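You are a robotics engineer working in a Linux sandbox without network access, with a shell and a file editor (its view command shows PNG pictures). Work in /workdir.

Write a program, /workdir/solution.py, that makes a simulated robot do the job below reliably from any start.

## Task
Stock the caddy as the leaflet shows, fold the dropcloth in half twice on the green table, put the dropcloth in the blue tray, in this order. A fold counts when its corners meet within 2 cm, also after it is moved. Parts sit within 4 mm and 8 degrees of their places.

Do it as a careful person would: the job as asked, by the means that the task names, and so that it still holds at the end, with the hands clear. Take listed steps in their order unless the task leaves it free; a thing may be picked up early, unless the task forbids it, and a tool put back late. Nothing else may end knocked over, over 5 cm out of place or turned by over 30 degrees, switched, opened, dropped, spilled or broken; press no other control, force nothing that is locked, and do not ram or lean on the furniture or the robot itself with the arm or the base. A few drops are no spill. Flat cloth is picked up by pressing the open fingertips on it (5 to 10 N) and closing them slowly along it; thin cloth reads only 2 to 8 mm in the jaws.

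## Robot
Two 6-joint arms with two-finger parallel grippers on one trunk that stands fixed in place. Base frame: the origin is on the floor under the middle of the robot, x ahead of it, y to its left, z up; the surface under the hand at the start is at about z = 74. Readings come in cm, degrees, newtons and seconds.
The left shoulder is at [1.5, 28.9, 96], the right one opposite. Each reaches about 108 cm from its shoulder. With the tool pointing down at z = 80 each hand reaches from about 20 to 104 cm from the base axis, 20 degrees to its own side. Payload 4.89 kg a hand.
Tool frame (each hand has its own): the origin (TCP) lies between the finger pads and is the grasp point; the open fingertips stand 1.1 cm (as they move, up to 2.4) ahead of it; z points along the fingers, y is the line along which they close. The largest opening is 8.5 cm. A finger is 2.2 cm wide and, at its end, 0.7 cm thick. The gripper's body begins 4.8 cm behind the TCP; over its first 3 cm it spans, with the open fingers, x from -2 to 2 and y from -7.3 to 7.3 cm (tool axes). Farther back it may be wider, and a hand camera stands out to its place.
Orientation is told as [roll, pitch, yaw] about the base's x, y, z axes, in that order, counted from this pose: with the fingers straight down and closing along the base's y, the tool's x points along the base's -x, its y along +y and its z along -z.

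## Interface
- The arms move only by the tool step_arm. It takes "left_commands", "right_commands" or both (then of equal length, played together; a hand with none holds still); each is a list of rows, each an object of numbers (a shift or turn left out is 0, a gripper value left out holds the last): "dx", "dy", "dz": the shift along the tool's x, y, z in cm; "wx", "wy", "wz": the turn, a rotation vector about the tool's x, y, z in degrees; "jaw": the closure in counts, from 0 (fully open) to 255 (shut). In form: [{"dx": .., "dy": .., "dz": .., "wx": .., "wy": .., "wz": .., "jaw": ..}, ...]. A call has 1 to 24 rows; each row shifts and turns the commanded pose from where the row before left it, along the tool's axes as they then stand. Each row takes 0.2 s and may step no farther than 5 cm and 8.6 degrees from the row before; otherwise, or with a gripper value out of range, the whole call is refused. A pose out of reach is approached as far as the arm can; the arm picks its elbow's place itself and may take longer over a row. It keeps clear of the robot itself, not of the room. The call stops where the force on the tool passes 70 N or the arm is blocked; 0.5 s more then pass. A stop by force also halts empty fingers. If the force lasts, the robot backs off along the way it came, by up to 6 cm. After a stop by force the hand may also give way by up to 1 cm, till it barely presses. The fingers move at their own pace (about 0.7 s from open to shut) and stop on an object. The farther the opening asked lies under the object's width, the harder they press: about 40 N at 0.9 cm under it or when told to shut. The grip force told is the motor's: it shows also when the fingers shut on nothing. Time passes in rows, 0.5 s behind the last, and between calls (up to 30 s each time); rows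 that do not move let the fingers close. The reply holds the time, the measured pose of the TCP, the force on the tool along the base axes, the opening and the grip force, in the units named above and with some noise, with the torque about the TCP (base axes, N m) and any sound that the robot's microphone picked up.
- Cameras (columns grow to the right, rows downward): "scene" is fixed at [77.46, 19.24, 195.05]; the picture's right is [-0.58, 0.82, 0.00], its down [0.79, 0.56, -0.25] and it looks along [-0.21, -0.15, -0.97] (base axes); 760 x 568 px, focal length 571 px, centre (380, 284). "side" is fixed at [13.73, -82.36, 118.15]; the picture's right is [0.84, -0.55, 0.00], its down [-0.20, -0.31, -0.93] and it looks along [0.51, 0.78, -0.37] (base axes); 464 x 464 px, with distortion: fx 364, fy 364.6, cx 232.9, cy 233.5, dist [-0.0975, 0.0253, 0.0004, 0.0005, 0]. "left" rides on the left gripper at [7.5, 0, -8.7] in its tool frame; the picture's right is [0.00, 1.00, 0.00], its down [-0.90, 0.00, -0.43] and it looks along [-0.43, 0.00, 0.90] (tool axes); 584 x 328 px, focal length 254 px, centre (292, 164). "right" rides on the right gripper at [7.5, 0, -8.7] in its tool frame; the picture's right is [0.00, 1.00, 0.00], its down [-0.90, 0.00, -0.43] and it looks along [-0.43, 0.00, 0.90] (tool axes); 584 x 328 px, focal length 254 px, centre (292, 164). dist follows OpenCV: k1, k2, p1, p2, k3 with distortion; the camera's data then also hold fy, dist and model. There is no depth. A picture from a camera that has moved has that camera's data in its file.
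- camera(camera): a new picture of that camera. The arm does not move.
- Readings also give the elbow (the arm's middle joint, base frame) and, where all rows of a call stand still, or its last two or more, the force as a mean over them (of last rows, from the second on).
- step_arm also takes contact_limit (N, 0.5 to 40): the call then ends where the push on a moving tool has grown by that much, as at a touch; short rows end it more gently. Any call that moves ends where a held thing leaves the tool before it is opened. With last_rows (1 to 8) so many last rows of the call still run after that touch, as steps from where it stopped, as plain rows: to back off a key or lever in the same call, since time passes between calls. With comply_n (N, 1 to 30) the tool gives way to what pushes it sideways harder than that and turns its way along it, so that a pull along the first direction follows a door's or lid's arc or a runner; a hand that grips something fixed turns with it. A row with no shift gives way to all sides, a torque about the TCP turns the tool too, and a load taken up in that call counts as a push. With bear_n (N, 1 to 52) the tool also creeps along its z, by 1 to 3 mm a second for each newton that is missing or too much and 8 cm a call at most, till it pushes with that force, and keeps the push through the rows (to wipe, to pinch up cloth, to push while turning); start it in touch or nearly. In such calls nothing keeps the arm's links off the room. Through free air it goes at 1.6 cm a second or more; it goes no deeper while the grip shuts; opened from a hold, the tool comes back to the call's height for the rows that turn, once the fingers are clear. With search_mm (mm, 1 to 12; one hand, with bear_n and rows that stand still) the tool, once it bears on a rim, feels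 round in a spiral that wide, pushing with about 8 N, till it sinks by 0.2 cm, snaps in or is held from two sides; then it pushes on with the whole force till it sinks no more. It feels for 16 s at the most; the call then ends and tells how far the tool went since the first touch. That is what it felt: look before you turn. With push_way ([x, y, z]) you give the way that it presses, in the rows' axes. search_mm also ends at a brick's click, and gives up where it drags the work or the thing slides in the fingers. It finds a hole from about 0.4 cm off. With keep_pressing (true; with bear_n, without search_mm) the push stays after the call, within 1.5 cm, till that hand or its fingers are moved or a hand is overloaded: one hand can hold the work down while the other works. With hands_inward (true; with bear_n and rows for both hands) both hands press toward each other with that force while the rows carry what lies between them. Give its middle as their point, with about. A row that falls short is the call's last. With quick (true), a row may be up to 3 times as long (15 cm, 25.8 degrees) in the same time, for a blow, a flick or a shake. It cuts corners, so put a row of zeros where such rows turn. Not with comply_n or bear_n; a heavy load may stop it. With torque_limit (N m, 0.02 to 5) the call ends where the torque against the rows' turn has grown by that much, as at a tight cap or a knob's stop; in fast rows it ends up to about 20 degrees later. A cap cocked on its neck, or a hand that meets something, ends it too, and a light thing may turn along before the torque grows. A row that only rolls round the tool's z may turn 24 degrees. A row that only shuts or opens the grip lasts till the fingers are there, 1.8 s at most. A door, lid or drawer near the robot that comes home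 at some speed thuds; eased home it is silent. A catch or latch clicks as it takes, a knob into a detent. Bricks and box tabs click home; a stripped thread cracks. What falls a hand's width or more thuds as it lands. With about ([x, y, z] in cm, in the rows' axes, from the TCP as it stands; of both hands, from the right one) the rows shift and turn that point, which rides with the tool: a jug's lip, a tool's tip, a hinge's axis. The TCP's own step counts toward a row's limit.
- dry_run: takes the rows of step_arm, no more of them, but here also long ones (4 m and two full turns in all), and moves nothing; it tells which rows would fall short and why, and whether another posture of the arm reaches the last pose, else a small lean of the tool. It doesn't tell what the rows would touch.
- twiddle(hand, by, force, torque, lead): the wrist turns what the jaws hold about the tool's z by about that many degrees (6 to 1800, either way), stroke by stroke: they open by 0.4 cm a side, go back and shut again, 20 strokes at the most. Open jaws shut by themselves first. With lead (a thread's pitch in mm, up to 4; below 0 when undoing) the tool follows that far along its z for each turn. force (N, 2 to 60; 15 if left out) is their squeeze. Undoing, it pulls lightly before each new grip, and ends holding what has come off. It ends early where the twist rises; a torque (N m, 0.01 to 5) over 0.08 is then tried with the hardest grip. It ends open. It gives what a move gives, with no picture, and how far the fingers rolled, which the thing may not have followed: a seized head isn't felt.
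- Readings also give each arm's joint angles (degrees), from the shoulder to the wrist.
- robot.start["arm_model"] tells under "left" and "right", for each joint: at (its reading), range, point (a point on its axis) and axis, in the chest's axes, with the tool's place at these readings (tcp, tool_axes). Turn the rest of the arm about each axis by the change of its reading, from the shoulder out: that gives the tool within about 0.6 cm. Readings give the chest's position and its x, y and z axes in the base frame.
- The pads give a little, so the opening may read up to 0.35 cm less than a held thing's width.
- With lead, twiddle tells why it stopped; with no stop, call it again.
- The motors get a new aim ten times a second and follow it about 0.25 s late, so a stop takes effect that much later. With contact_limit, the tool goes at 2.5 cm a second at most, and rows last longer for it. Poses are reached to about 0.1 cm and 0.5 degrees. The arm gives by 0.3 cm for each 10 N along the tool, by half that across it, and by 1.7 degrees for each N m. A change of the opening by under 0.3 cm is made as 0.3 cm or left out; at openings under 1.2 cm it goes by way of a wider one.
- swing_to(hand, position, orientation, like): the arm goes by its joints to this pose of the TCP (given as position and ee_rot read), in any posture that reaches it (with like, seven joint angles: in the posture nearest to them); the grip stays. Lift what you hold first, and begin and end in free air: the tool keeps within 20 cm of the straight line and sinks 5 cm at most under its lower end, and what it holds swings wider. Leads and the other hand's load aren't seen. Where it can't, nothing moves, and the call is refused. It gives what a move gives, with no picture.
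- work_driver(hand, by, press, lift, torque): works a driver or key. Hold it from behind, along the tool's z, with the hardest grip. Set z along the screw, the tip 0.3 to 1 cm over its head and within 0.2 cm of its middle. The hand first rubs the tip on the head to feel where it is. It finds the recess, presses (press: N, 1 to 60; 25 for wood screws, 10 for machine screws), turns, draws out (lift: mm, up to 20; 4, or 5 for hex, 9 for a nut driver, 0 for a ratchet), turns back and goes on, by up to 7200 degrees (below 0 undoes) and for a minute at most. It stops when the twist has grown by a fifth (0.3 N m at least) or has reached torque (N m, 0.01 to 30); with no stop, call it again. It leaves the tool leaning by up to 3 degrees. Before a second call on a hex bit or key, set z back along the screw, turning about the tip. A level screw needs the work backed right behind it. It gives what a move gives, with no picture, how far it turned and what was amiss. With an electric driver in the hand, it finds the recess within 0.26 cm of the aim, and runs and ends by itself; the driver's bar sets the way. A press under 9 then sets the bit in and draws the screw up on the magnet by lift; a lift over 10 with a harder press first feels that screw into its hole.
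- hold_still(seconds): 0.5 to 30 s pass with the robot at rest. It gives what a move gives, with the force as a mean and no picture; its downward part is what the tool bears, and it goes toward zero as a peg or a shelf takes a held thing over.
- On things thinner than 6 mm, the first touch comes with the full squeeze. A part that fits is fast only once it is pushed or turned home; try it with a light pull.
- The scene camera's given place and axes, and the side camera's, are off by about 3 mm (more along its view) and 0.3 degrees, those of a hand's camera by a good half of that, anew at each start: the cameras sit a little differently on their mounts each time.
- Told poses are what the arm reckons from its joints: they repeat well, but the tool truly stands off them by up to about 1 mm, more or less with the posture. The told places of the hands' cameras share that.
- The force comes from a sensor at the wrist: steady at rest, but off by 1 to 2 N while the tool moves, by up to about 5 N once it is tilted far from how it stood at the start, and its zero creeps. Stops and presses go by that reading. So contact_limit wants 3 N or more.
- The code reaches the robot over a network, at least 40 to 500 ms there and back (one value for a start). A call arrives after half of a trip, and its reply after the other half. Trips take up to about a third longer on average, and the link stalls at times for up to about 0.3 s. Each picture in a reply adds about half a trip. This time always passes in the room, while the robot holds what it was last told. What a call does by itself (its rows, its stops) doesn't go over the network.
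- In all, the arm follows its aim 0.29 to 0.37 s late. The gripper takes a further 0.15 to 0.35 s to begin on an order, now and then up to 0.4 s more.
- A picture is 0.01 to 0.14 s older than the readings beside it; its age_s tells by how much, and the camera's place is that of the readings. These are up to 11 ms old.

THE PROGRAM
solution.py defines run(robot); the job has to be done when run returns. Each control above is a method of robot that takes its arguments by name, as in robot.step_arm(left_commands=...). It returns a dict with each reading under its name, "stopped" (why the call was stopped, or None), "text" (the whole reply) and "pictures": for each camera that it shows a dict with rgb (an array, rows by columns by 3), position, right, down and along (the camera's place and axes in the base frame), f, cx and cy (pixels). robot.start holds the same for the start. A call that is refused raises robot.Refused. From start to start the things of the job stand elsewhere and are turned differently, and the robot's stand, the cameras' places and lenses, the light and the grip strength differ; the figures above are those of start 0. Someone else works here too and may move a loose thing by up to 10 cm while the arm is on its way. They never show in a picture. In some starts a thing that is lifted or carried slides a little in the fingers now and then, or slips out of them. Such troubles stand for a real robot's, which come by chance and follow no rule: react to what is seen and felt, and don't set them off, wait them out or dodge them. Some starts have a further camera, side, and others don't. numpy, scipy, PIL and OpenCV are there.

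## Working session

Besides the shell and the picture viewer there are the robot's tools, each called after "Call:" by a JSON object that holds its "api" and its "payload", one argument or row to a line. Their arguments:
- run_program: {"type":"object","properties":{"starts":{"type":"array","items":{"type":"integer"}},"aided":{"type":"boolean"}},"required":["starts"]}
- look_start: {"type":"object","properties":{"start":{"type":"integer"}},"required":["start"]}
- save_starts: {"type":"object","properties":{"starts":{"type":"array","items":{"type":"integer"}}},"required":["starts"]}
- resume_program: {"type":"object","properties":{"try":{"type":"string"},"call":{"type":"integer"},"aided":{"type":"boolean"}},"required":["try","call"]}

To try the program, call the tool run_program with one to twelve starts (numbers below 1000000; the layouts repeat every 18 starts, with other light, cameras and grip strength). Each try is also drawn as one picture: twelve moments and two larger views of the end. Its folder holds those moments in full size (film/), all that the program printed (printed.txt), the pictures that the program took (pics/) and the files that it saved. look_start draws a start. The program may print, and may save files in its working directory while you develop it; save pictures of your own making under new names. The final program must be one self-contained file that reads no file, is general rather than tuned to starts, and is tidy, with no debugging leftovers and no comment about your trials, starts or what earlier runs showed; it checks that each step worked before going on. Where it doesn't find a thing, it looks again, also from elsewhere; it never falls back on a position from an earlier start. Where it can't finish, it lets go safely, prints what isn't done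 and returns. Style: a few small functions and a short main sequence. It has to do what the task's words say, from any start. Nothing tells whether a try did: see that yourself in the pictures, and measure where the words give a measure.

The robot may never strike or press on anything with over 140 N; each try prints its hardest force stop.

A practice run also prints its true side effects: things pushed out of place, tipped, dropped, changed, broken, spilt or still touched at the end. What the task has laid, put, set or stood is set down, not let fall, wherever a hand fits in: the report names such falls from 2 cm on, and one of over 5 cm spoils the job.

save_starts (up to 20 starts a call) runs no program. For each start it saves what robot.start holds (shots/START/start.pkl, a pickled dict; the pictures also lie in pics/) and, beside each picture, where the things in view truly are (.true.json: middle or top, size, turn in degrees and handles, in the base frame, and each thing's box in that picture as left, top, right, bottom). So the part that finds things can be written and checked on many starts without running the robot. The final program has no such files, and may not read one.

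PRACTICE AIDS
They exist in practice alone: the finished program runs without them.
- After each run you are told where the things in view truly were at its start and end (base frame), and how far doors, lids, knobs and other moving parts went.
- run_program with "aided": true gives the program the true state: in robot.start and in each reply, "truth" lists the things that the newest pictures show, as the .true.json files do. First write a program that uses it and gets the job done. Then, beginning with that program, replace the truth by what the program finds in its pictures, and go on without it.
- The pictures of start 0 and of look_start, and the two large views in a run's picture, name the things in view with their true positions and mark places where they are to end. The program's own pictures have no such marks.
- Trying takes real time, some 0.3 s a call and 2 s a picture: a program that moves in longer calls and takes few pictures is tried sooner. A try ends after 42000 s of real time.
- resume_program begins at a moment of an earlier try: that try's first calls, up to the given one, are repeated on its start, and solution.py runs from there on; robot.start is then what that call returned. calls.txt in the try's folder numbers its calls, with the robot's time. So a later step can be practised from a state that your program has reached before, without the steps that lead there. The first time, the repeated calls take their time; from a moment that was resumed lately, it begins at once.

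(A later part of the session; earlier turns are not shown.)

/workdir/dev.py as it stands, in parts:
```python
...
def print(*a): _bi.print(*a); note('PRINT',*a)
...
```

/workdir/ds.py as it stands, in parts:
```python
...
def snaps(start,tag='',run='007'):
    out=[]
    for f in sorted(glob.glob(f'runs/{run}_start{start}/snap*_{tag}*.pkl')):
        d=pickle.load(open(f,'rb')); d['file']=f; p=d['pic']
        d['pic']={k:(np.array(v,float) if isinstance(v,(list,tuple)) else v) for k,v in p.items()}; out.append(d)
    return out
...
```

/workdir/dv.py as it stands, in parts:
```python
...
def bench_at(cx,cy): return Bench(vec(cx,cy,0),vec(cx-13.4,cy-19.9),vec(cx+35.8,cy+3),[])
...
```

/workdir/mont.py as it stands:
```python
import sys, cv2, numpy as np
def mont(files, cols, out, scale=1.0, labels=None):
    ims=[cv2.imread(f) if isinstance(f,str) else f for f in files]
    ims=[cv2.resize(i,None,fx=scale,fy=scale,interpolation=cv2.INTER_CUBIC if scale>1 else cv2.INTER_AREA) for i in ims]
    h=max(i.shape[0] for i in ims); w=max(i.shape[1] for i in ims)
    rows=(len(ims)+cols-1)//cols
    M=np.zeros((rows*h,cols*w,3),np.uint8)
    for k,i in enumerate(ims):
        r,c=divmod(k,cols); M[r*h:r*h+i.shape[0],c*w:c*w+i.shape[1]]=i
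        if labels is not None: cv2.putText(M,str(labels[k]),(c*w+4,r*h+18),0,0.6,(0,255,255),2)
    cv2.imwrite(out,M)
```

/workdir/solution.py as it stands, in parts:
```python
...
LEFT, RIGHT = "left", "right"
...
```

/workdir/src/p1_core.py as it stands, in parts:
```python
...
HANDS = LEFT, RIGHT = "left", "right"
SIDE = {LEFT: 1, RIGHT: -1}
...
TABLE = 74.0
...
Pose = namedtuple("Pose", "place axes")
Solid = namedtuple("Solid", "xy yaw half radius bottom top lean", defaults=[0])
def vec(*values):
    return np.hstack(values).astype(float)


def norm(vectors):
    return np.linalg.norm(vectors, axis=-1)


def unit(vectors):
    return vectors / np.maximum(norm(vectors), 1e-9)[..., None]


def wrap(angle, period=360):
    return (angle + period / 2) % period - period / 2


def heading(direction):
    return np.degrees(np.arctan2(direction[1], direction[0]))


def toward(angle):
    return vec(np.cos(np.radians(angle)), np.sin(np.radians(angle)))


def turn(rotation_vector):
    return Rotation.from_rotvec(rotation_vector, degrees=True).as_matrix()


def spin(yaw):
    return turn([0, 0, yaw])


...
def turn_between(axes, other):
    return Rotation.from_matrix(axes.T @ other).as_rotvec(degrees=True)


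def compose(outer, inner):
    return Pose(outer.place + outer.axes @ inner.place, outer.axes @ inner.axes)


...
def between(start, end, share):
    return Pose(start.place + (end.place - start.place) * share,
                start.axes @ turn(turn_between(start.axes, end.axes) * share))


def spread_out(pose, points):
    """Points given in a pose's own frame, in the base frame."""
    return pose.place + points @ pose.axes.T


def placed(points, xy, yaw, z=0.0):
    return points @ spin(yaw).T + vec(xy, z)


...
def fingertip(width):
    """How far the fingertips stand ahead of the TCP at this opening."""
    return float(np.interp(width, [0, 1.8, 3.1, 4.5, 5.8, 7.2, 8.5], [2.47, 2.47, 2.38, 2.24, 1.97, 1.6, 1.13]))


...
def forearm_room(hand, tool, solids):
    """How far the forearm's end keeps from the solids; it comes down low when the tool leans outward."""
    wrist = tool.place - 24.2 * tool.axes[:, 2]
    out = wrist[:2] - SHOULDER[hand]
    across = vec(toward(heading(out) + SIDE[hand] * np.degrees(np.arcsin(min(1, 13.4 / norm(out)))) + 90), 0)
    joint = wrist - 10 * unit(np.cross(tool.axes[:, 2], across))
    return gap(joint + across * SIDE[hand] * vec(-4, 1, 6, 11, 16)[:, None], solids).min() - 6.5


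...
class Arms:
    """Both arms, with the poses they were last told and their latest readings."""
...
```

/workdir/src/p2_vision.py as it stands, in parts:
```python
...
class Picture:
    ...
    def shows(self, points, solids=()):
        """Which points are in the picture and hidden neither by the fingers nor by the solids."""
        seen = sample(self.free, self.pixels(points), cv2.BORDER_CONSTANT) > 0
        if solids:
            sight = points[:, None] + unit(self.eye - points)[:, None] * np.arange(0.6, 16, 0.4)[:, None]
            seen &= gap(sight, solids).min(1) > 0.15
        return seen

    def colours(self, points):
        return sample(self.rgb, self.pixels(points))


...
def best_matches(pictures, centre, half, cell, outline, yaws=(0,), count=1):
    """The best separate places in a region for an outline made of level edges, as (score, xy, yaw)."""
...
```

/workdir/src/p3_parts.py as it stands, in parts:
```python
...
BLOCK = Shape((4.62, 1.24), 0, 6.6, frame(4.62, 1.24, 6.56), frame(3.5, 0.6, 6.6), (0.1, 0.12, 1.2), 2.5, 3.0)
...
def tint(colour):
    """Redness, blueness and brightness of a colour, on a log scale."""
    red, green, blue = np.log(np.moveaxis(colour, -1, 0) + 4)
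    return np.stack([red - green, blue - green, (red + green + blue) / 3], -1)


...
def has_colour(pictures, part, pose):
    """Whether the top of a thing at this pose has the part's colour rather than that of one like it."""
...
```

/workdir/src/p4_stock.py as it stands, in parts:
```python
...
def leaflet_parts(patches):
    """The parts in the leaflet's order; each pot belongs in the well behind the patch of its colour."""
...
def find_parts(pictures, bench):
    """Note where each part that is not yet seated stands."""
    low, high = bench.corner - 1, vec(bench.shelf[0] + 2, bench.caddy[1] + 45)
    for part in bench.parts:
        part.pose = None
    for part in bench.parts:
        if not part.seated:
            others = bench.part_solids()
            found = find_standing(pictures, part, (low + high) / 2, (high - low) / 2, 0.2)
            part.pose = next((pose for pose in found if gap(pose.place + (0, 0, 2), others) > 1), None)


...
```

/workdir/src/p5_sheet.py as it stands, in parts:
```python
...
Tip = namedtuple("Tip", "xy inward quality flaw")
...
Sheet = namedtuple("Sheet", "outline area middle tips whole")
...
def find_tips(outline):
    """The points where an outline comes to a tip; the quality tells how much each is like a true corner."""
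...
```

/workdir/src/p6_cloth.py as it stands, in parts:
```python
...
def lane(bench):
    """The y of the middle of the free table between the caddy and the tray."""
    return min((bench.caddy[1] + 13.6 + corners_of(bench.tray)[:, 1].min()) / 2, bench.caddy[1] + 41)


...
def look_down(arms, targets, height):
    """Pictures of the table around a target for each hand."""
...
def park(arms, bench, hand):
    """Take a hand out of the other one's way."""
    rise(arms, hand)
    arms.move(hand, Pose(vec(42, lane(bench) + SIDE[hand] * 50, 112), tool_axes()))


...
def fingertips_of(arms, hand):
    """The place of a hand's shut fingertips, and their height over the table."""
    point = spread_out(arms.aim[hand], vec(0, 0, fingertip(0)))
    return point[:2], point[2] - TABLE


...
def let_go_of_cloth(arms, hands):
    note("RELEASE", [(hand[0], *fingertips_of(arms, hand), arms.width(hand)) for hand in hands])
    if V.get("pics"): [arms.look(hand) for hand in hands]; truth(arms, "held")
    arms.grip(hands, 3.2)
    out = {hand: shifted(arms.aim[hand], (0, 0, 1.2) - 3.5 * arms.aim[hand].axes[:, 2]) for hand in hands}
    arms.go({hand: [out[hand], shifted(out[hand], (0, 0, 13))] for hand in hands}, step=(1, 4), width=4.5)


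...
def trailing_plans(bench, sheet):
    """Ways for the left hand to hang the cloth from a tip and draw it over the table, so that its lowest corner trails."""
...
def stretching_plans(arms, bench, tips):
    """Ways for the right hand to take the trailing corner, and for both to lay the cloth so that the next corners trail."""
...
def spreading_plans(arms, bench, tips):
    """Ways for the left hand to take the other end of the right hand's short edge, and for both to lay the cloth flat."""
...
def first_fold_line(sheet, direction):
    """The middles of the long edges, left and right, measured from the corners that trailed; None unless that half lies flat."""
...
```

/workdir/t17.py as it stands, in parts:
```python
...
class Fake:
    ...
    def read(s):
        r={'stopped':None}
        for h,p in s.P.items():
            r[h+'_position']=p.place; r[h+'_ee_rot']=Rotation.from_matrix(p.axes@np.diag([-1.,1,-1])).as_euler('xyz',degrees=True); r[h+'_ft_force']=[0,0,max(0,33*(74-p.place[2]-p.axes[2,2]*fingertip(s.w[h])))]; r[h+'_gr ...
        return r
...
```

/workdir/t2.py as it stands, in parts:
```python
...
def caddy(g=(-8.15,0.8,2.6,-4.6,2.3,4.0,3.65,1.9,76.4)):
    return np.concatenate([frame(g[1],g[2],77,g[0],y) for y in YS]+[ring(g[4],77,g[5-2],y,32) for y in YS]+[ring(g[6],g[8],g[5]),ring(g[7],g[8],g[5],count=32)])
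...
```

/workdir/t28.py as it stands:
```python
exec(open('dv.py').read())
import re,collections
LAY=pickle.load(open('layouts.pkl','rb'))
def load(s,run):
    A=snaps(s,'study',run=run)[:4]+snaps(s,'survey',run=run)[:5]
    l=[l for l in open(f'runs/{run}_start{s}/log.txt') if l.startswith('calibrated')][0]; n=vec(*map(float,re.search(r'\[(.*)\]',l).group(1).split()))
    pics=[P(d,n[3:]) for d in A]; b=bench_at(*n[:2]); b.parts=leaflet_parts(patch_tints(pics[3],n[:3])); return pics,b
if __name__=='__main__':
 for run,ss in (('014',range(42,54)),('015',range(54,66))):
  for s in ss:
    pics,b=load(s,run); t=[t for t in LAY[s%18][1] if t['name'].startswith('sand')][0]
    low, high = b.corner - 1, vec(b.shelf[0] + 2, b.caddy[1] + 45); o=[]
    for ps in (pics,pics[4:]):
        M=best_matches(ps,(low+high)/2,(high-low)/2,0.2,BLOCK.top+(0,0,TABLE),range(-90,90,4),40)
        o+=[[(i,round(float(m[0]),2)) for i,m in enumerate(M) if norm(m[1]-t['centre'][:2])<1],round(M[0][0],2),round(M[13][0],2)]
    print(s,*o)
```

```bash
cd /workdir; cat t17.py t29.py dv.py ds.py t18.py
```

```text
exec(open('dv.py').read())
import sys
def truth(*a): return np.array([[40,-13,74],[40,22,74],[60,0,90],[60,10,90.]])
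tr=truth
def note(*a):
    if isinstance(a[0],str): print(*a)
class Fake:
    class Refused(Exception): pass
    def __init__(s):
        s.P={LEFT:Pose(vec(45,25,115),tool_axes()),RIGHT:Pose(vec(45,-10,115),tool_axes())}; s.w={LEFT:8.5,RIGHT:8.5}; s.start=s.read(); s.log=[]
    def read(s):
        r={'stopped':None}
        for h,p in s.P.items():
            r[h+'_position']=p.place; r[h+'_ee_rot']=Rotation.from_matrix(p.axes@np.diag([-1.,1,-1])).as_euler('xyz',degrees=True); r[h+'_ft_force']=[0,0,max(0,33*(74-p.place[2]-p.axes[2,2]*fingertip(s.w[h])))]; r[h+'_grip_width']=max(s.w[h],0.3); r[h+'_grip_force']=30
        return r
    def dry_run(s,**k): return {'text':'ok'}
    def camera(s,camera): return {'pictures':{camera:S[0]['pic']}}
    def step_arm(s,**k):
        for h in HANDS:
            for row in k.get(h+'_commands',[]):
                d=vec(*[row.get(n,0) for n in('dx','dy','dz')]); w=vec(*[row.get(n,0) for n in('wx','wy','wz')]); assert norm(d)<5 and norm(w)<8.6
                s.P[h]=compose(s.P[h],Pose(d,turn(w)))
                if 'jaw' in row: s.w[h]=8.52-0.0334*row['jaw']
            assert len(k.get(h+'_commands',[]))<=24
        r=s.read(); print('   ',*[(np.round(spread_out(s.P[h],vec(0,0,fingertip(s.w[h])))-(0,0,74),1).tolist(),np.round(r[h+'_ee_rot']).astype(int).tolist()) for h in HANDS if h+'_commands' in k],round(s.w[LEFT],1),*[x for x in k if 'comm' not in x]); return r
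S=snaps(25,'',run='011'); b=bench_at(39,-33); b.tray=see_tray([P(S[0])],b); print(b.tray,lane(b))
sh=see_cloth([P(S[0])],b)
def rect(x0,x1,y0,y1):
    o=np.concatenate([np.linspace(a,c,int(norm(vec(*a)-c)/0.2),endpoint=False) for a,c in (((x0,y0),(x1,y0)),((x1,y0),(x1,y1)),((x1,y1),(x0,y1)),((x0,y1),(x0,y0)))]); return Sheet(o,(x1-x0)*(y1-y0),o.mean(0),find_tips(o),True)
def check_layers(*a): pass
if __name__=='__main__':
    arms=Arms(Fake()); spread(arms,b,sh,[])
    r=rect(30,60,-13,17); r=r._replace(tips=r.tips[:1]); arms=Arms(Fake()); spread(arms,b,r,[])
    r=rect(30,66,-13,22); _sc=see_cloth; see_cloth=lambda *a:rect(20,57.5,-12,23)
    arms=Arms(Fake()); fold_lengthwise(arms,b,first_feasible(arms,b,first_fold_plans(b,r)))
    arms=Arms(Fake()); V['tail2']=-0.3; fold_across(arms,b,rect(33,58,-13,22),vec(1,0))
    find_tray=lambda *a:0
    arms=Arms(Fake()); carry_to_tray(arms,b,rect(33,58,4,22),vec(1,0))
exec(open('t28.py').read().split("if __name__")[0])
b=bench_at(39,-28); print('forearm',forearm_room(RIGHT,Pose(vec(51.34,-9.73,81.05),tool_axes(-1.1,-60.6,-6.1)),b.solids()),forearm_room(RIGHT,Pose(vec(70.15,-40.64,79.3),tool_axes(63.9,-60.3,-7)),b.solids()),forearm_room(RIGHT,Pose(vec(51.16,-9.66,79.6),tool_axes(0,-45,-7)),b.solids()))
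KEY={'sanding':'sand','tape':'pain','filler':'wall','roller':'mini','sample':'sample'}
for run,ss in (('014',range(42,54)),('015',range(54,66))):
  for s in ss:
    pics,b=load(s,run); o=[]; t0=time.time()
    low, high = b.corner - 1, vec(b.shelf[0] + 2, b.caddy[1] + 45)
    for part in b.parts[:4]+b.parts[5:]:
        T=[t['centre'][:2] for t in LAY[s%18][1] if KEY[part.name.split()[0]] in t['name']]
        got=[]
        def note(*a): got.append(a)
        F=find_standing(pics[4:],part,(low+high)/2,(high-low)/2,0.2)
        o.append(''.join('T' if norm(p.place[:2]-T).min()<0.5 else 'f' for p in F) or '-')
    print(s,*o,round(time.time()-t0))
import glob
def note(*a): pass
for f in sorted(glob.glob('/workdir/src/p[1-8]*.py')): exec(compile(open(f).read(),f,'exec'))
from ds import *
from mont import mont
import time
np.set_printoptions(precision=2,suppress=True,linewidth=200)
def P(d,err=None): return Picture(d['pic'],Pose(*d['tcp']),d['w']).correct(d.get('err',np.zeros(6)) if err is None else err)
def draw(pic,edges,solids=(),gain=1,s=2,col=(0,0,255),im=None):
    if im is None: im=cv2.resize((np.clip(pic.rgb[:,:,::-1]*gain/255,0,1)**0.7*255).astype(np.uint8),None,fx=s,fy=s,interpolation=cv2.INTER_CUBIC)
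    for u,v in pic.pixels(edges[pic.shows(edges[:,0],solids),0]): cv2.circle(im,(int(u*s*16-8),int(v*s*16-8)),10,col,-1,cv2.LINE_AA,4)
    return im
def bench_at(cx,cy): return Bench(vec(cx,cy,0),vec(cx-13.4,cy-19.9),vec(cx+35.8,cy+3),[])
def show_sheet(pics,bench,sheet=None,c=None,half=(30,36),cell=0.15,marks=()):
    grid=level_grid(bench.corner+(30,62),half,TABLE+0.2,cell)
    acc=np.zeros(grid.shape); n=np.zeros(grid.shape[:2])
    for p in pics:
        s=p.shows(grid); acc+=p.colours(grid)*s[...,None]; n+=s
    im=np.ascontiguousarray((acc/np.maximum(n,1)[...,None]).astype(np.uint8)[:,:,::-1])
    px=lambda xy:tuple(int(v) for v in ((xy[:2]-grid[0,0,:2])/cell)[::-1])
    if sheet:
        for q in sheet.outline[::3]: cv2.circle(im,px(q),0,(0,0,255))
        for t in sheet.tips: cv2.line(im,px(t.xy),px(t.xy+3*t.inward),(255,0,0),1); cv2.putText(im,'%d'%(t.quality*100),px(t.xy-2*t.inward),0,0.4,(0,255,255))
        cv2.putText(im,'%d %s'%(sheet.area,sheet.whole),(4,14),0,0.45,(255,255,255))
    if c is not None:
        for k,q in enumerate(c): cv2.circle(im,px(vec(*q)),3,(255,0,255),1)
    for q in marks: cv2.circle(im,px(vec(*q)),6,(0,255,0),2)
    return im
import pickle,glob,numpy as np,cv2
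def snaps(start,tag='',run='007'):
    out=[]
    for f in sorted(glob.glob(f'runs/{run}_start{start}/snap*_{tag}*.pkl')):
        d=pickle.load(open(f,'rb')); d['file']=f; p=d['pic']
        d['pic']={k:(np.array(v,float) if isinstance(v,(list,tuple)) else v) for k,v in p.items()}; out.append(d)
    return out
def bgr(d): return np.ascontiguousarray(d['pic']['rgb'][:,:,::-1])
def thing(d,n): return [t for t in d['truth'] if t['name'].startswith(n)]
exec(open('dv.py').read())
import sys,re
LAY=pickle.load(open('layouts.pkl','rb'))
def states(s,run):
    b=bench_at(*LAY[s%18][0][:2]); out=[]; cur=[]
    log=open(f'runs/{run}_start{s}/log.txt').read().split('\n')
    files={int(re.search(r'snap(\d+)',f).group(1)):f for f in glob.glob(f'runs/{run}_start{s}/snap*.pkl')}
    for l in log:
        if l.startswith('  snap') and 'look_down' in l: cur.append(int(l.split()[1]))
        elif l.startswith('tray'): cur=[]
        elif l.startswith('sheet'): out.append([cur,[]]); cur=[]
        elif l.startswith(('SPREAD','FOLD1')) and out: out[-1][1]=[vec(*map(float,m.split())) for m in re.findall(r'\[([^\]]*)\]',l)][:2]
    return b,[([pickle.load(open(files[k],'rb')) for k in ks],m) for ks,m in out]
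if __name__=='__main__':
    rows=[]; n=7
    for s in map(int,sys.argv[2:]):
        b,St=states(s,sys.argv[1]); ims=[]
        for ds,marks in St[:n]:
            pics=[P(d) for d in ds]; sh=see_cloth(pics,b); c=[t for d in ds for t in thing(d,'dropcloth')]
            ims.append(show_sheet(pics,b,sh,c[0]['own_corners'] if c else None,half=(27,32),cell=0.25,marks=marks))
        ims+=[ims[0]*0]*(n-len(ims)); rows.append(np.hstack(ims))
    cv2.imwrite('v/a.png',np.vstack(rows))
```

```bash
cd /workdir; cat t28.py; cat > t30.py <<'E'
exec(open('t28.py').read().split("if __name__")[0])
for run,ss in (('014',(43,49)),('015',(54,58,59))):
  for s in ss:
    pics,b=load(s,run); pics=pics[4:]; part=b.parts[0]; shape=BLOCK
    low, high = b.corner - 1, vec(b.shelf[0] + 2, b.caddy[1] + 45)
    T=[t['centre'][:2] for t in LAY[s%18][1] if 'sand' in t['name']]
    print(s,'true',T[0]-b.corner)
    t0=time.time(); M=best_matches(pics,(low+high)/2,(high-low)/2,0.2,shape.top+(0,0,TABLE),range(-90,90,4),70); print(time.time()-t0)
    for k,(score,xy,yaw) in enumerate(M):
        pose=Pose(vec(xy,TABLE),spin(yaw))
        if score>0.2 and has_colour(pics,part,pose):
            spots=spread_out(pose,shape.spots[:,0]); per=[]
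            for p in pics:
                m=p.shows(spots)
                if m.sum()>8: per.append(round(float(norm((tint(np.median(p.colours(spots)[m],axis=0))-part.tint)/shape.tolerance)),1))
            print('  ',k,round(score,2),xy-b.corner,yaw,per,'TRUE' if norm(xy-T[0])<1 else '')
E
python3 t30.py
```

```text
exec(open('dv.py').read())
import re,collections
LAY=pickle.load(open('layouts.pkl','rb'))
def load(s,run):
    A=snaps(s,'study',run=run)[:4]+snaps(s,'survey',run=run)[:5]
    l=[l for l in open(f'runs/{run}_start{s}/log.txt') if l.startswith('calibrated')][0]; n=vec(*map(float,re.search(r'\[(.*)\]',l).group(1).split()))
    pics=[P(d,n[3:]) for d in A]; b=bench_at(*n[:2]); b.parts=leaflet_parts(patch_tints(pics[3],n[:3])); return pics,b
if __name__=='__main__':
 for run,ss in (('014',range(42,54)),('015',range(54,66))):
  for s in ss:
    pics,b=load(s,run); t=[t for t in LAY[s%18][1] if t['name'].startswith('sand')][0]
    low, high = b.corner - 1, vec(b.shelf[0] + 2, b.caddy[1] + 45); o=[]
    for ps in (pics,pics[4:]):
        M=best_matches(ps,(low+high)/2,(high-low)/2,0.2,BLOCK.top+(0,0,TABLE),range(-90,90,4),40)
        o+=[[(i,round(float(m[0]),2)) for i,m in enumerate(M) if norm(m[1]-t['centre'][:2])<1],round(M[0][0],2),round(M[13][0],2)]
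    print(s,*o)
43 true [44.2   7.12]
4.27118182182312
   0 0.68 [ 1.5 26.1] -90 [0.5] 
   2 0.65 [ 1.5 32.9] -90 [0.9] 
   4 0.64 [ 1.5 24.3] -90 [0.4] 
   7 0.6 [ 1.5 21.5] -90 [0.5] 
   8 0.59 [ 1.5 43.7] -90 [0.6] 
   9 0.59 [44.3  7.3] -38 [0.3, 0.1, 1.0, 0.3] TRUE
   13 0.58 [ 1.5 27.7] -90 [0.6] 
   18 0.57 [ 1.5 17.7] -90 [0.4] 
   19 0.57 [ 1.5 53.1] -90 [0.4] 
   20 0.56 [ 1.5 49.7] -90 [0.5] 
   23 0.56 [ 1.5 40.5] -90 [0.7] 
   25 0.56 [ 1.5 14.5] -90 [0.3] 
   29 0.55 [ 1.5 47.5] -90 [0.4] 
   31 0.55 [1.5 8.7] -90 [0.3] 
   37 0.54 [ 1.5 45.9] -90 [0.5] 
   40 0.53 [ 1.5 10.9] -90 [0.6] 
   41 0.53 [ 1.5 42.1] -90 [0.7] 
   42 0.53 [ 1.5 19.7] -90 [0.6] 
   43 0.53 [ 1.5 51.3] -90 [0.6] 
   44 0.52 [ 1.5 12.5] -90 [0.3] 
   45 0.52 [ 1.5 16.1] -90 [0.4] 
   46 0.51 [ 6.5 15.1] -90 [1.1, 0.8] 
   54 0.48 [45.5  6.3] -38 [0.2, 0.1, 1.3, 0.2] 
   59 0.46 [42.9  8.3] -38 [0.3, 0.2, 1.2, 0.3] 
   61 0.46 [ 1.5 54.7] -90 [0.5] 
   67 0.43 [1.5 6.9] -90 [0.8] 
49 true [36.93 11.24]
3.9908876419067383
   0 0.67 [ 1.3 40.3] -90 [0.9] 
   1 0.63 [ 1.5 38.1] -90 [1.0] 
   3 0.6 [ 1.3 30.9] -90 [0.3] 
   4 0.6 [ 1.5 28.9] -90 [0.4] 
   7 0.55 [ 1.3 46.1] -90 [0.6] 
   8 0.55 [ 1.3 44.3] -90 [0.5] 
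   9 0.55 [ 1.3 49.9] -90 [0.2] 
   10 0.53 [ 1.3 25.3] -90 [0.3] 
   15 0.52 [ 1.3 33.3] -90 [1.0] 
   18 0.52 [ 1.5 52.9] -90 [0.2] 
   26 0.5 [ 1.5 48.1] -90 [0.2] 
   27 0.5 [ 6.5 15.1] -90 [1.3, 0.8] 
   32 0.5 [ 1.3 18.5] -90 [0.6] 
   35 0.49 [36.9 11.1] 82 [0.5, 0.2, 0.3, 0.5] TRUE
   37 0.49 [ 1.3 22.7] -90 [0.5] 
   38 0.48 [ 1.3 20.1] -90 [0.4] 
   39 0.48 [ 1.5 16.9] -90 [0.5] 
   42 0.47 [ 1.3 27.1] -90 [0.8] 
   45 0.45 [ 6.5 17.1] -90 [1.2, 0.9] 
   49 0.44 [ 1.5 14.7] -90 [0.4] 
   51 0.43 [ 6.5 13.3] -90 [1.3, 0.8] 
   53 0.43 [ 1.3 54.5] -90 [0.2] 
   56 0.41 [14.3  2.9] 2 [0.8] 
54 true [38.95  4.06]
4.105662822723389
   0 0.69 [ 1.5 31.3] -90 [0.6] 
   2 0.64 [ 1.5 22.5] -90 [0.2] 
   5 0.6 [ 1.5 28.7] -90 [0.5] 
   6 0.6 [ 1.5 33.5] -90 [0.7] 
   7 0.59 [ 1.5 24.5] -90 [0.3] 
   13 0.57 [ 1.5 26.1] -90 [0.4] 
   14 0.57 [ 1.5 52.3] -90 [0.4] 
   20 0.55 [ 1.5 19.5] -90 [0.2] 
   21 0.55 [ 4.1 16.3] -90 [1.1, 1.2] 
   24 0.55 [ 1.5 42.1] -90 [0.3] 
   27 0.54 [ 1.5 49.7] -90 [0.2] 
   32 0.52 [ 1.5 35.3] -90 [0.4] 
   33 0.52 [ 1.5 46.5] -90 [0.2] 
   34 0.52 [ 1.5 40.5] -90 [0.3] 
   37 0.5 [ 1.5 36.9] -90 [0.3] 
   38 0.5 [ 1.5 48.1] -90 [0.2] 
   40 0.49 [ 1.5 16.9] -90 [0.3] 
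   41 0.49 [ 1.5 53.9] -90 [0.3] 
   43 0.49 [ 1.5 43.7] -90 [0.3] 
   44 0.49 [ 1.5 38.5] -90 [0.3] 
   46 0.48 [38.9  4.1] 6 [0.2, 0.3, 0.5, 0.2] TRUE
   47 0.48 [ 1.5 14.5] -90 [0.3] 
   54 0.45 [1.5 9.1] -90 [0.2] 
   60 0.42 [ 1.5 12.1] -90 [0.2] 
   64 0.39 [37.1  3.9] 10 [0.2, 0.3, 0.4, 0.2] 
   67 0.38 [ 1.5 55.7] -90 [0.3] 
58 true [46.8  11.83]
3.343221664428711
   0 0.66 [ 1.5 31.9] -90 [0.8] 
   1 0.65 [ 1.5 33.7] -90 [0.8] 
   2 0.65 [ 1.5 22.7] -90 [0.8] 
   4 0.63 [ 1.5 24.7] -90 [0.7] 
   6 0.62 [46.9 11.9] 66 [0.2, 0.5, 0.3] TRUE
   10 0.6 [47.5 13.3] 66 [0.2, 0.4, 0.2] 
   14 0.58 [ 4.1 14.3] -90 [1.1, 1.2] 
   16 0.57 [ 1.5 28.5] -90 [1.0] 
   20 0.55 [ 1.5 26.3] -90 [0.7] 
   24 0.54 [ 1.5 19.3] -90 [0.5] 
   25 0.54 [ 1.5 14.7] -90 [0.4] 
   27 0.54 [ 1.5 35.5] -90 [0.9] 
   28 0.53 [ 1.5 30.1] -90 [0.9] 
   30 0.53 [ 1.5 43.9] -90 [0.9] 
   31 0.52 [1.5 8.7] -90 [0.5] 
   32 0.52 [ 1.5 16.9] -90 [0.5] 
   34 0.51 [ 1.5 48.5] -90 [1.0] 
   35 0.51 [ 1.5 10.7] -90 [0.3] 
   36 0.51 [ 6.5 15.1] -90 [1.1, 0.9] 
   38 0.5 [ 1.5 20.9] -90 [0.6] 
   39 0.49 [48.3 14.7] 62 [0.2, 0.2] 
   40 0.49 [ 1.5 13.1] -90 [0.4] 
   55 0.44 [46.3 10.5] 66 [0.2, 0.2, 0.6, 0.3] 
   58 0.43 [48.9 16.3] 66 [0.2, 0.1] 
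   62 0.39 [1.5 6.9] -90 [0.6] 
59 true [37.74  3.16]
3.8143160343170166
   0 0.66 [ 1.5 36.7] -90 [0.9] 
   2 0.65 [ 1.5 34.9] -90 [0.9] 
   8 0.64 [ 1.5 27.5] -90 [0.6] 
   12 0.62 [ 1.5 25.5] -90 [0.9] 
   16 0.57 [ 1.5 22.7] -90 [0.8] 
   18 0.56 [ 1.5 16.9] -90 [0.5] 
   19 0.56 [ 1.5 39.1] -90 [0.9] 
   21 0.56 [ 1.5 14.5] -90 [0.5] 
   25 0.54 [ 1.5 52.1] -90 [0.7] 
   27 0.54 [ 1.5 49.7] -90 [0.5] 
   28 0.54 [ 1.5 46.5] -90 [0.8] 
   29 0.54 [ 1.5 44.5] -90 [0.8] 
   30 0.53 [ 1.5 42.9] -90 [0.8] 
   32 0.53 [ 6.5 15.1] -90 [1.2, 0.8] 
   34 0.53 [ 1.5 40.9] -90 [0.9] 
   36 0.52 [ 1.5 53.7] -90 [0.7] 
   37 0.52 [ 1.5 48.1] -90 [0.5] 
   38 0.51 [ 1.5 19.7] -90 [0.6] 
   41 0.5 [ 1.5 11.9] -90 [0.4] 
   43 0.49 [ 6.5 17.3] -90 [1.3, 1.4] 
   44 0.49 [1.5 8.9] -90 [0.4] 
   49 0.47 [ 6.5 13.3] -90 [1.3, 0.9] 
   60 0.42 [ 1.5 55.3] 86 [0.6] 
```

```bash
cd /workdir; python3 - <<'E'
import re
s=open('src/p4_stock.py').read()
s=s.replace("low, high = bench.corner - 1, vec","low, high = bench.corner + (2.6, -1), vec")
open('src/p4_stock.py','w').write(s)
s=open('src/p1_core.py').read()
s=s.replace("solids).min() - 6.5","solids).min() - 8")
open('src/p1_core.py','w').write(s)
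s=open('t29.py').read()
s=s.replace("b.corner - 1,","b.corner + (2.6,-1),").replace("b.parts[:4]+b.parts[5:]","b.parts[:1]")
open('t29b.py','w').write(s)
E
python3 t29b.py
```

```text
forearm -1.302125539434936 5.3107050767637105 2.686761911375015
42 TT 9
43 TTTf 7
44 TT 9
45 TTT 11
46 TT 11
47 TT 8
48 TT 10
49 TTT 7
50 TT 8
51 TT 14
52 TT 13
53 T 8
54 Tf 4
55 Tf 6
56 TTT 7
57 TTTf 7
58 TTff 7
59 T 9
60 T 7
61 TT 9
62 TT 9
63 TT 10
64 TT 12
65 TTT 6
```

```bash
cd /workdir; python3 - <<'E'
import pickle,numpy as np
d=pickle.load(open('shots/0/start.pkl','rb'))
import pprint
pprint.pprint(d['arm_model'],width=200,compact=True)
L=pickle.load(open('layouts.pkl','rb'))
for k in sorted(L):
    c,T=L[k]; tr=[t for t in T if 'tray' in t['name']]; cl=[t for t in T if t['name']=='dropcloth']
    print(k,np.round(c,1),[(np.round(np.array(t['centre'][:2])-c[:2],1),t.get('yaw')) for t in tr], np.round(np.array(cl[0]['own_corners'])[:,:2]-c[:2]).tolist() if cl else None)
E
```

```text
{'left': {'at': [18.91, 12.97, 0.0, 97.44, 110.46, 90.03, 18.88],
          'axis': [[0.0, 0.0, -1.0], [0.3241, 0.946, 0.0], [0.0, 0.0, 0.0], [0.3241, 0.946, 0.0], [-0.3241, -0.946, 0.0], [0.946, -0.3241, 0.001], [-0.0011, -0.0002, 1.0]],
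          'point': [[6.0, 42.0, 0.0], [1.53, 28.94, 0.0], [1.53, 28.94, 0.0], [14.8, 38.25, 41.42], [49.55, 26.34, 27.75], [45.44, 14.33, 27.75], [54.91, 11.09, 17.76]],
          'range': [[-170.0, 170.0], [-95.0, 112.0], [0.0, 0.0], [2.0, 164.0], [-66.0, 273.0], [-170.0, 170.0], [-175.0, 175.0]],
          'slides': [False, False, False, False, False, False, False],
          'tcp': [54.92, 11.09, 3.55],
          'tool_axes': [[-1.0, 0.0005, -0.0011], [0.0005, 1.0, 0.0002], [0.0011, 0.0002, -1.0]]},
 'right': {'at': [3.06, 4.69, 0.0, 98.13, 102.8, 90.04, 3.05],
           'axis': [[0.0, 0.0, 1.0], [-0.0533, 0.9986, 0.0], [0.0, 0.0, 0.0], [-0.0533, 0.9986, 0.0], [0.0533, -0.9986, 0.0], [-0.9986, -0.0533, 0.0004], [-0.0004, -0.0006, -1.0]],
           'point': [[6.0, -42.0, 0.0], [5.26, -28.22, 0.0], [5.26, -28.22, 0.0], [9.43, -41.12, 42.36], [47.6, -39.08, 33.66], [46.92, -26.4, 33.66], [56.91, -25.87, 23.66]],
           'range': [[-170.0, 170.0], [-95.0, 112.0], [0.0, 0.0], [2.0, 164.0], [-66.0, 273.0], [-170.0, 170.0], [-175.0, 175.0]],
           'slides': [False, False, False, False, False, False, False],
           'tcp': [56.9, -25.88, 9.45],
           'tool_axes': [[-1.0, -0.0001, 0.0004], [-0.0001, 1.0, -0.0006], [-0.0004, -0.0006, -1.0]]}}Traceback (most recent call last):
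  File "<stdin>", line 8, in <module>
KeyError: 'centre'
```

```bash
cd /workdir; python3 - <<'E'
import pickle,numpy as np
L=pickle.load(open('layouts.pkl','rb'))
print([t for t in L[0][1] if 'tray' in t['name'] or t['name']=='dropcloth'])
for k in sorted(L):
    c,T=L[k]; tr=[t for t in T if 'tray' in t['name']]; cl=[t for t in T if t['name']=='dropcloth']
    print(k,np.round(c,1),[(np.round(np.array(t.get('centre',t.get('top'))[:2])-c[:2],1),t.get('yaw')) for t in tr], np.round(np.array(cl[0]['own_corners'])[:,:2]-c[:2]).tolist() if cl else None)
E
cat t19.py | head -40; grep -l "def ik" *.py
```

```text
[{'name': 'dropcloth', 'centre': [63.3, 17.6, 76.4], 'corners': [[54.9, 12.2, 77.3], [62.1, 4.3, 76.0], [74.4, 24.1, 74.6], [63.3, 31.5, 74.1]], 'top_z': 82.6, 'own_corners': [[59.6, 22.4, 74.1], [62.1, 4.3, 76.0], [65.2, 19.8, 81.4], [68.7, 32.1, 74.1]], 'lies_open': 0.18, 'box': [242, 102, 432, 229]}, {'name': 'blue tray', 'top': [59.7, 51.0, 74.4], 'size': [24.3, 32.3], 'yaw': -72.0}]
0 [ 44. -28.] [(array([15.7, 79. ]), -72.0)] [[16.0, 50.0], [18.0, 32.0], [21.0, 48.0], [25.0, 60.0]]
1 [ 54. -23.] [(array([20.7, 89.7]), -86.0)] [[3.0, 47.0], [13.0, 33.0], [6.0, 43.0], [4.0, 59.0]]
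2 [ 34. -23.] [(array([17. , 81.6]), -110.0), (array([17. , 81.6]), -110.0)] [[3.0, 47.0], [4.0, 30.0], [10.0, 45.0], [13.0, 57.0]]
3 [ 39. -33.] [(array([18.8, 76.5]), -95.0), (array([18.8, 76.5]), -95.0)] [[1.0, 46.0], [12.0, 33.0], [3.0, 43.0], [2.0, 57.0]]
4 [ 39. -28.] [(array([13.3, 81.8]), -92.0), (array([13.3, 81.8]), -92.0)] [[11.0, 44.0], [13.0, 29.0], [12.0, 42.0], [16.0, 55.0]]
5 [ 39. -38.] [(array([ 9.2, 87.1]), -101.0), (array([ 9.2, 87.1]), -101.0)] [[7.0, 49.0], [19.0, 37.0], [11.0, 53.0], [8.0, 62.0]]
6 [ 54. -33.] [(array([18.7, 81.2]), -84.0), (array([18.7, 81.2]), -84.0)] [[6.0, 42.0], [13.0, 26.0], [10.0, 42.0], [12.0, 54.0]]
7 [ 39. -33.] [(array([ 9.4, 82.4]), -73.0), (array([ 9.4, 82.4]), -73.0)] [[6.0, 46.0], [8.0, 30.0], [10.0, 47.0], [15.0, 58.0]]
8 [ 49. -33.] [(array([14.5, 85.2]), -113.0), (array([14.5, 85.2]), -113.0)] [[10.0, 45.0], [21.0, 31.0], [16.0, 43.0], [13.0, 58.0]]
9 [ 49. -38.] [(array([ 7.4, 80.5]), -79.0), (array([ 7.4, 80.5]), -79.0)] [[5.0, 53.0], [8.0, 34.0], [12.0, 52.0], [11.0, 62.0]]
10 [ 54. -38.] [(array([ 8.4, 77.1]), -73.0), (array([ 8.4, 77.1]), -73.0)] [[4.0, 44.0], [12.0, 29.0], [4.0, 39.0], [4.0, 55.0]]
11 [ 44. -33.] [(array([19.3, 82.6]), -89.0), (array([19.3, 82.6]), -89.0)] [[6.0, 50.0], [20.0, 38.0], [12.0, 54.0], [8.0, 64.0]]
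12 [ 54. -48.] [(array([ 7.5, 84.6]), -90.0), (array([ 7.5, 84.6]), -90.0)] [[2.0, 48.0], [10.0, 32.0], [9.0, 49.0], [6.0, 60.0]]
13 [ 39. -48.] [(array([16.4, 82.7]), -87.0)] [[3.0, 43.0], [11.0, 28.0], [4.0, 42.0], [5.0, 56.0]]
14 [ 49. -33.] [(array([12.6, 87.1]), -95.0)] [[2.0, 41.0], [8.0, 29.0], [9.0, 49.0], [4.0, 55.0]]
15 [ 39. -48.] [(array([19.5, 83.7]), -111.0), (array([19.5, 83.7]), -111.0)] [[9.0, 45.0], [20.0, 31.0], [19.0, 48.0], [12.0, 58.0]]
16 [ 44. -38.] [(array([19. , 83.2]), -84.0)] [[9.0, 51.0], [16.0, 34.0], [15.0, 51.0], [18.0, 62.0]]
17 [ 44. -33.] [(array([21.5, 86.4]), -88.0)] [[7.0, 40.0], [16.0, 27.0], [17.0, 43.0], [9.0, 53.0]]
exec(open('dv.py').read())
import sys,re
run,s=sys.argv[1:3]; tags=sys.argv[3].split(','); lo,hi=map(int,sys.argv[4:6])
ims=[]
for f in sorted(glob.glob(f'runs/{run}_start{s}/snap*.pkl')):
    d=pickle.load(open(f,'rb')); n=int(re.search(r'snap(\d+)',f).group(1))
    if d['tag'] in tags and lo<=n<=hi:
        im=np.ascontiguousarray(d['pic']['rgb'][:,:,::-1]); p=P(d)
        im=cv2.resize(im[90:328,172:412],None,fx=1.5,fy=1.5,interpolation=cv2.INTER_CUBIC)
        for t in thing(d,'dropcloth'):
            for q in t['own_corners']:
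                r=relative(Pose(*d['tcp']),Pose(vec(*q),np.eye(3))).place
                if norm(r)<12:
                    u,v=p.pixels(np.array([q]))[0]; cv2.circle(im,(int((u-172)*1.5),int((v-90)*1.5)),5,(255,0,255),1); cv2.putText(im,'%.1f %.1f %.1f'%tuple(r),(4,34),0,0.5,(0,255,255))
        cv2.putText(im,'%d %s %s w%.2f'%(n,d['tag'],d['hand'][0],d['w']),(4,14),0,0.5,(255,255,255)); ims.append(im)
n=4
while len(ims)%n: ims.append(ims[0]*0)
cv2.imwrite('v/a.png',np.vstack([np.hstack(ims[i:i+n]) for i in range(0,len(ims),n)]))
```

```bash
cd /workdir; cat > fake.py <<'E'
exec(open('dv.py').read())
import sys
AM=pickle.load(open('shots/0/start.pkl','rb'))['arm_model']; LAY=pickle.load(open('layouts.pkl','rb'))
J=[0,1,3,4,5,6]
def rot(a,t):
    K=np.array([[0,-a[2],a[1]],[a[2],0,-a[0]],[-a[1],a[0],0]]); return np.eye(3)+np.sin(t)*K+(1-np.cos(t))*K@K
def fk(h,q):
    m=AM[h]; R=np.eye(3); p=np.zeros(3); ax=[]; pt=[]
    for k,j in enumerate(J):
        a=unit(np.array(m['axis'][j])); c=np.array(m['point'][j])+(0,0,96); ax.append(R@a); pt.append(R@c+p)
        r=rot(a,np.radians(q[k]-m['at'][j])); p=p+R@(c-r@c); R=R@r
    return R@(np.array(m['tcp'])+(0,0,96))+p,R@np.array(m['tool_axes']).T,np.array(ax),np.array(pt)
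def ik(h,q,pose):
    rg=np.array(AM[h]['range'])[J]
    for _ in range(12):
        p,R,ax,pt=fk(h,q); e=np.r_[pose.place-p,30*Rotation.from_matrix(pose.axes@R.T).as_rotvec()]
        if norm(e)<0.05: break
        Jc=np.r_[np.cross(ax,p-pt).T,30*ax.T]
        q=np.clip(q+np.degrees(np.linalg.solve(Jc.T@Jc+0.05*np.eye(6),Jc.T@e)).clip(-15,15),rg[:,0],rg[:,1])
    return q,norm(e)<0.3
def track(h,q,a,b):
    n=1+int(max(norm(b.place-a.place)/8,norm(turn_between(a.axes,b.axes))/15))
    for k in range(n):
        q,ok=ik(h,q,between(a,b,(k+1)/n))
        if not ok: return q,False
    return q,True
VERB=False
def truth(*a): return None
def note(*a):
    if isinstance(a[0],str) and a[0] in('PLAN',): print('  ',*[np.round(x,0) if isinstance(x,float) else x for x in a[1:]])
def step_pose(P,row): return compose(P,Pose(vec(*[row.get(n,0) for n in('dx','dy','dz')]),turn(vec(*[row.get(n,0) for n in('wx','wy','wz')]))))
class Fake:
    class Refused(Exception): pass
    def __init__(s):
        s.q={h:np.array(AM[h]['at'])[J] for h in HANDS}; s.P={h:Pose(*fk(h,s.q[h])[:2]) for h in HANDS}; s.w={LEFT:8.5,RIGHT:8.5}; s.start=s.read(); s.fails=[]; s.rows=0
    def read(s):
        r={'stopped':None}
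        for h,p in s.P.items():
            r[h+'_position']=p.place; r[h+'_ee_rot']=Rotation.from_matrix(p.axes@np.diag([-1.,1,-1])).as_euler('xyz',degrees=True); r[h+'_ft_force']=[0,0,max(0,33*(74-p.place[2]-p.axes[2,2]*fingertip(s.w[h])))]; r[h+'_grip_width']=max(s.w[h],0.3); r[h+'_grip_force']=30
        return r
    def dry_run(s,**k):
        for h in HANDS:
            P,q=s.P[h],s.q[h]; rows=k.get(h+'_commands',[])
            if len(rows)>24 or sum(norm(vec(r['dx'],r['dy'],r['dz'])) for r in rows)>400: print('REFUSED'); raise s.Refused()
            for i,row in enumerate(rows):
                N=step_pose(P,row); q,ok=track(h,q,P,N); P=N
                if not ok: s.fails.append((h[0],i,np.round(N.place).tolist(),np.round(q).tolist())); return {'text':'short'}
        return {'text':'ok'}
    def camera(s,camera): return {'pictures':{camera:S0['pic']}}
    def step_arm(s,**k):
        for h in HANDS:
            for row in k.get(h+'_commands',[]):
                N=step_pose(s.P[h],row); s.q[h],ok=ik(h,s.q[h],N); s.P[h]=N
                if 'jaw' in row: s.w[h]=8.52-0.0334*row['jaw']
            assert len(k.get(h+'_commands',[]))<=24
        s.rows+=max(len(k.get(h+'_commands',[])) for h in HANDS)+3
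        r=s.read()
        if VERB: print('   ',*[(np.round(spread_out(s.P[h],vec(0,0,fingertip(s.w[h])))-(0,0,74),1).tolist(),np.round(r[h+'_ee_rot']).astype(int).tolist()) for h in HANDS if h+'_commands' in k],round(s.w[LEFT],1),*[x for x in k if 'comm' not in x])
        return r
S0=snaps(25,'',run='011')[0]
def poly(*c):
    c=[vec(*p) for p in c]; o=np.concatenate([np.linspace(a,b,int(norm(a-b)/0.2),endpoint=False) for a,b in zip(c,c[1:]+c[:1])])
    return Sheet(o,abs(cv2.contourArea(o.astype(np.float32))),o.mean(0),find_tips(o),True)
def rect(mid,lx,ly,yaw=0): return poly(*[placed(vec(i*lx/2,j*ly/2,0),mid,yaw)[:2] for i,j in((-1,-1),(1,-1),(1,1),(-1,1))])
def bench_of(k):
    c,T=LAY[k]; b=bench_at(*c[:2]); t=[t for t in T if 'tray' in t['name']][0]
    b.tray=Solid(vec(*t['top'][:2]),wrap(t['yaw']+90,180),vec(13.55,9.55),2,TABLE,TABLE+4)
    b.parts=leaflet_parts(np.random.rand(4,3))
    for p in b.parts: p.seated=True
    return b,np.array([t for t in T if t['name']=='dropcloth'][0]['own_corners'])[:,:2]
E
cat > t31.py <<'E'
exec(open('fake.py').read())
VERB='v' in sys.argv
def attempt(name,f,*a):
    R.fails.clear(); n=R.rows
    try: r=f(*a); print(name,'ok',len(R.fails),'time',round((R.rows-n)*0.2)); return r
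    except Setback as e: print(name,'FAILED',e,len(R.fails),R.fails[:3]); raise
for k in [int(a) for a in sys.argv[1:] if a.isdigit()]:
  try:
    b,c=bench_of(k); R=Fake(); arms=Arms(R); print('LAYOUT',k,b.caddy[:2],'lane',lane(b)-b.caddy[1]); 
    look_down(arms,{h:vec(b.caddy[0]+8,lane(b)+SIDE[h]*15) for h in HANDS},50)
    sh=Sheet(None,0,0,[Tip(c[i],unit(c.mean(0)-c[i]),1,0.3) for i in(3,1)],True)
    park(arms,b,RIGHT); tail=attempt('trail',handle,arms,b,trailing_plans(b,sh))[3]
    look_down(arms,{RIGHT:tail},42); hx=fingertips_of(arms,LEFT)[0]
    attempt('stretch',handle,arms,b,stretching_plans(arms,b,[Tip(tail-unit(hx-tail)*4,unit(hx-tail),1,0.3)]))
    let_go_of_cloth(arms,[LEFT]); hx=fingertips_of(arms,RIGHT)[0]; look_down(arms,{LEFT:hx+(-24,18)},42)
    p=attempt('spread',handle,arms,b,spreading_plans(arms,b,[Tip(hx+(-26,17),toward(10),1,0.3)])); d,end=p[3:5]; let_go_of_cloth(arms,HANDS)
    look_down(arms,{h:vec(b.caddy[0]+8,lane(b)+SIDE[h]*15) for h in HANDS},50)
    ends=first_fold_line(rect(end-d*(23-p[5]),46,35,heading(d)),d); print(ends)
    attempt('fold1',fold_lengthwise,arms,b,ends)
    look_down(arms,{h:vec(b.caddy[0]+8,lane(b)+SIDE[h]*15) for h in HANDS},50)
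    attempt('fold2',fold_across,arms,b,rect(vec(np.clip(52,b.caddy[0]+7,b.caddy[0]+13),b.caddy[1]+37),35,25))
    for side,tail in(((0,1),-0.5),((0,1),1.2),((1,0),-0.5),((0,-1),1.2)):
        look_down(arms,{h:vec(b.caddy[0]+8,lane(b)+SIDE[h]*15) for h in HANDS},50)
        attempt('carry',carry,arms,b,rect(vec(np.clip(50,b.caddy[0]+5,b.caddy[0]+12),lane(b)+3),17.5,25),vec(*side),tail,True)
  except Setback: pass
E
time python3 t31.py 0 2 6 15 2>&1 | cut -c1-260
```

```text
LAYOUT 0 [ 44. -28.] lane 38.405041487130276
   trailing_plans [array([67.21, 28.23])] -30.0 0.0 (array([49.49,  3.4 ]),) [array([82.  , 30.  , 91.47])]
trail ok 0 time 23
   stretching_plans [array([82., 30.]), array([49.61,  3.5 ])] 51.0 44.0 () [array([73.  , 33.03, 82.47]), array([ 73.  , -11.03,  82.47])]
stretch ok 0 time 22
   spreading_plans [array([51.09,  6.69]), array([ 73.  , -11.03])] -44.0 29.0 (array([0.99, 0.12]), array([82., 20.]), 0, 0) [array([80.27, 34.1 , 78.27]), array([83.51,  5.76, 78.28])]
spread ok 0 time 22
[array([59.09, 34.27]), array([63.22,  0.61])]
   folding_plans [array([59.31, 32.48]), array([63. ,  2.4])] -97.0 30.0 (array([0., 1.]), array([52.  , 18.75]), 45) [array([66.96, 20.5 , 77.55]), array([37.04, 20.5 , 77.55])]
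fold1 FAILED a pose is out of reach 1 [('r', 1, [37.0, 23.0, 94.0], [61.0, 84.0, 2.0, 20.0, 110.0, 68.0])]
LAYOUT 2 [ 34. -23.] lane 39.51406850060431
   trailing_plans [array([45.18, 29.92])] -26.0 0.0 (array([39.49,  8.4 ]),) [array([72.  , 35.  , 91.47])]
trail ok 0 time 22
   stretching_plans [array([72., 35.]), array([39.61,  8.5 ])] 51.0 44.0 () [array([63.  , 38.03, 82.47]), array([63.  , -6.03, 82.47])]
stretch ok 0 time 22
   spreading_plans [array([41.09, 11.69]), array([63.  , -6.03])] -51.0 29.0 (array([1., 0.]), array([72., 23.]), 0, 0) [array([72.  , 37.21, 78.27]), array([72.  ,  8.79, 78.27])]
spread ok 0 time 23
[array([51.  , 40.07]), array([51.  ,  5.93])]
   folding_plans [array([51.  , 38.27]), array([51.  ,  7.73])] -90.0 31.0 (array([0., 1.]), array([47.  , 23.75]), 45) [array([62.07, 25.5 , 77.55]), array([31.93, 25.5 , 77.55])]
fold1 FAILED a pose is out of reach 1 [('r', 0, [32.0, 28.0, 81.0], [65.0, 112.0, 2.0, -66.0, 110.0, 71.0])]
LAYOUT 6 [ 54. -33.] lane 40.84392725234222
   trailing_plans [array([65.8 , 16.71])] -41.0 0.0 (array([59.49, -1.6 ]),) [array([91.87, 25.03, 91.51])]
trail ok 0 time 22
   stretching_plans [array([92., 25.]), array([59.61, -1.5 ])] 51.0 44.0 () [array([83.  , 28.04, 82.47]), array([ 83.  , -16.04,  82.47])]
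stretch ok 0 time 22
   spreading_plans [array([61.09,  1.68]), array([ 83.  , -16.04])] -51.0 29.0 (array([1., 0.]), array([92., 13.]), 0, 0) [array([92.  , 27.21, 78.27]), array([91.54, -1.43, 78.27])]
spread ok 0 time 23
[array([71.  , 30.07]), array([71.  , -4.07])]
   folding_plans [array([71.  , 28.27]), array([71.  , -2.27])] -90.0 31.0 (array([0., 1.]), array([61.  , 13.75]), 45) [array([76.07, 15.5 , 77.55]), array([45.93, 15.5 , 77.55])]
fold1 ok 0 time 22
   folding_plans [array([61., 14.], dtype=float32), array([61. , -6.7], dtype=float32)] 0.0 21.0 (array([1., 0.]), array([65.  , 10.84]), 45) [array([66.75, 20.99, 77.55]), array([66.75,  0.69, 77.55])]
fold2 FAILED a pose is out of reach 1 [('r', 0, [69.0, 1.0, 81.0], [18.0, 112.0, 2.0, -66.0, 75.0, -76.0])]
LAYOUT 15 [ 39. -48.] lane 40.47226222926395
   trailing_plans [array([52.21,  6.03])] -62.0 0.0 (array([ 44.49, -16.6 ]),) [array([77.  , 10.  , 91.47])]
trail ok 0 time 22
   stretching_plans [array([77., 10.]), array([ 44.61, -16.5 ])] 51.0 44.0 () [array([68.  , 13.03, 82.47]), array([ 68.  , -31.03,  82.47])]
stretch ok 0 time 22
   spreading_plans [array([ 46.09, -13.31]), array([ 68.  , -31.03])] -51.0 29.0 (array([1., 0.]), array([77., -2.]), 0, 0) [array([77.  , 12.21, 78.27]), array([ 77.  , -16.21,  78.27])]
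spread ok 0 time 23
[array([56.  , 15.07]), array([ 56.  , -19.07])]
   folding_plans [array([56.  , 13.27]), array([ 56.  , -17.27])] -90.0 31.0 (array([0., 1.]), array([52.  , -1.25]), 45) [array([67.07,  0.5 , 77.55]), array([36.93,  0.5 , 77.55])]
fold1 ok 0 time 22
   folding_plans [array([52., -1.], dtype=float32), array([ 52. , -21.7], dtype=float32)] 0.0 21.0 (array([1., 0.]), array([56.  , -4.53]), 45) [array([57.75,  5.62, 77.55]), array([ 57.75, -14.68,  77.55])]
fold2 ok 0 time 20
carry FAILED there is no room to handle the cloth 0 []
real	0m41.932s
user	0m41.856s
sys	0m0.148s
```

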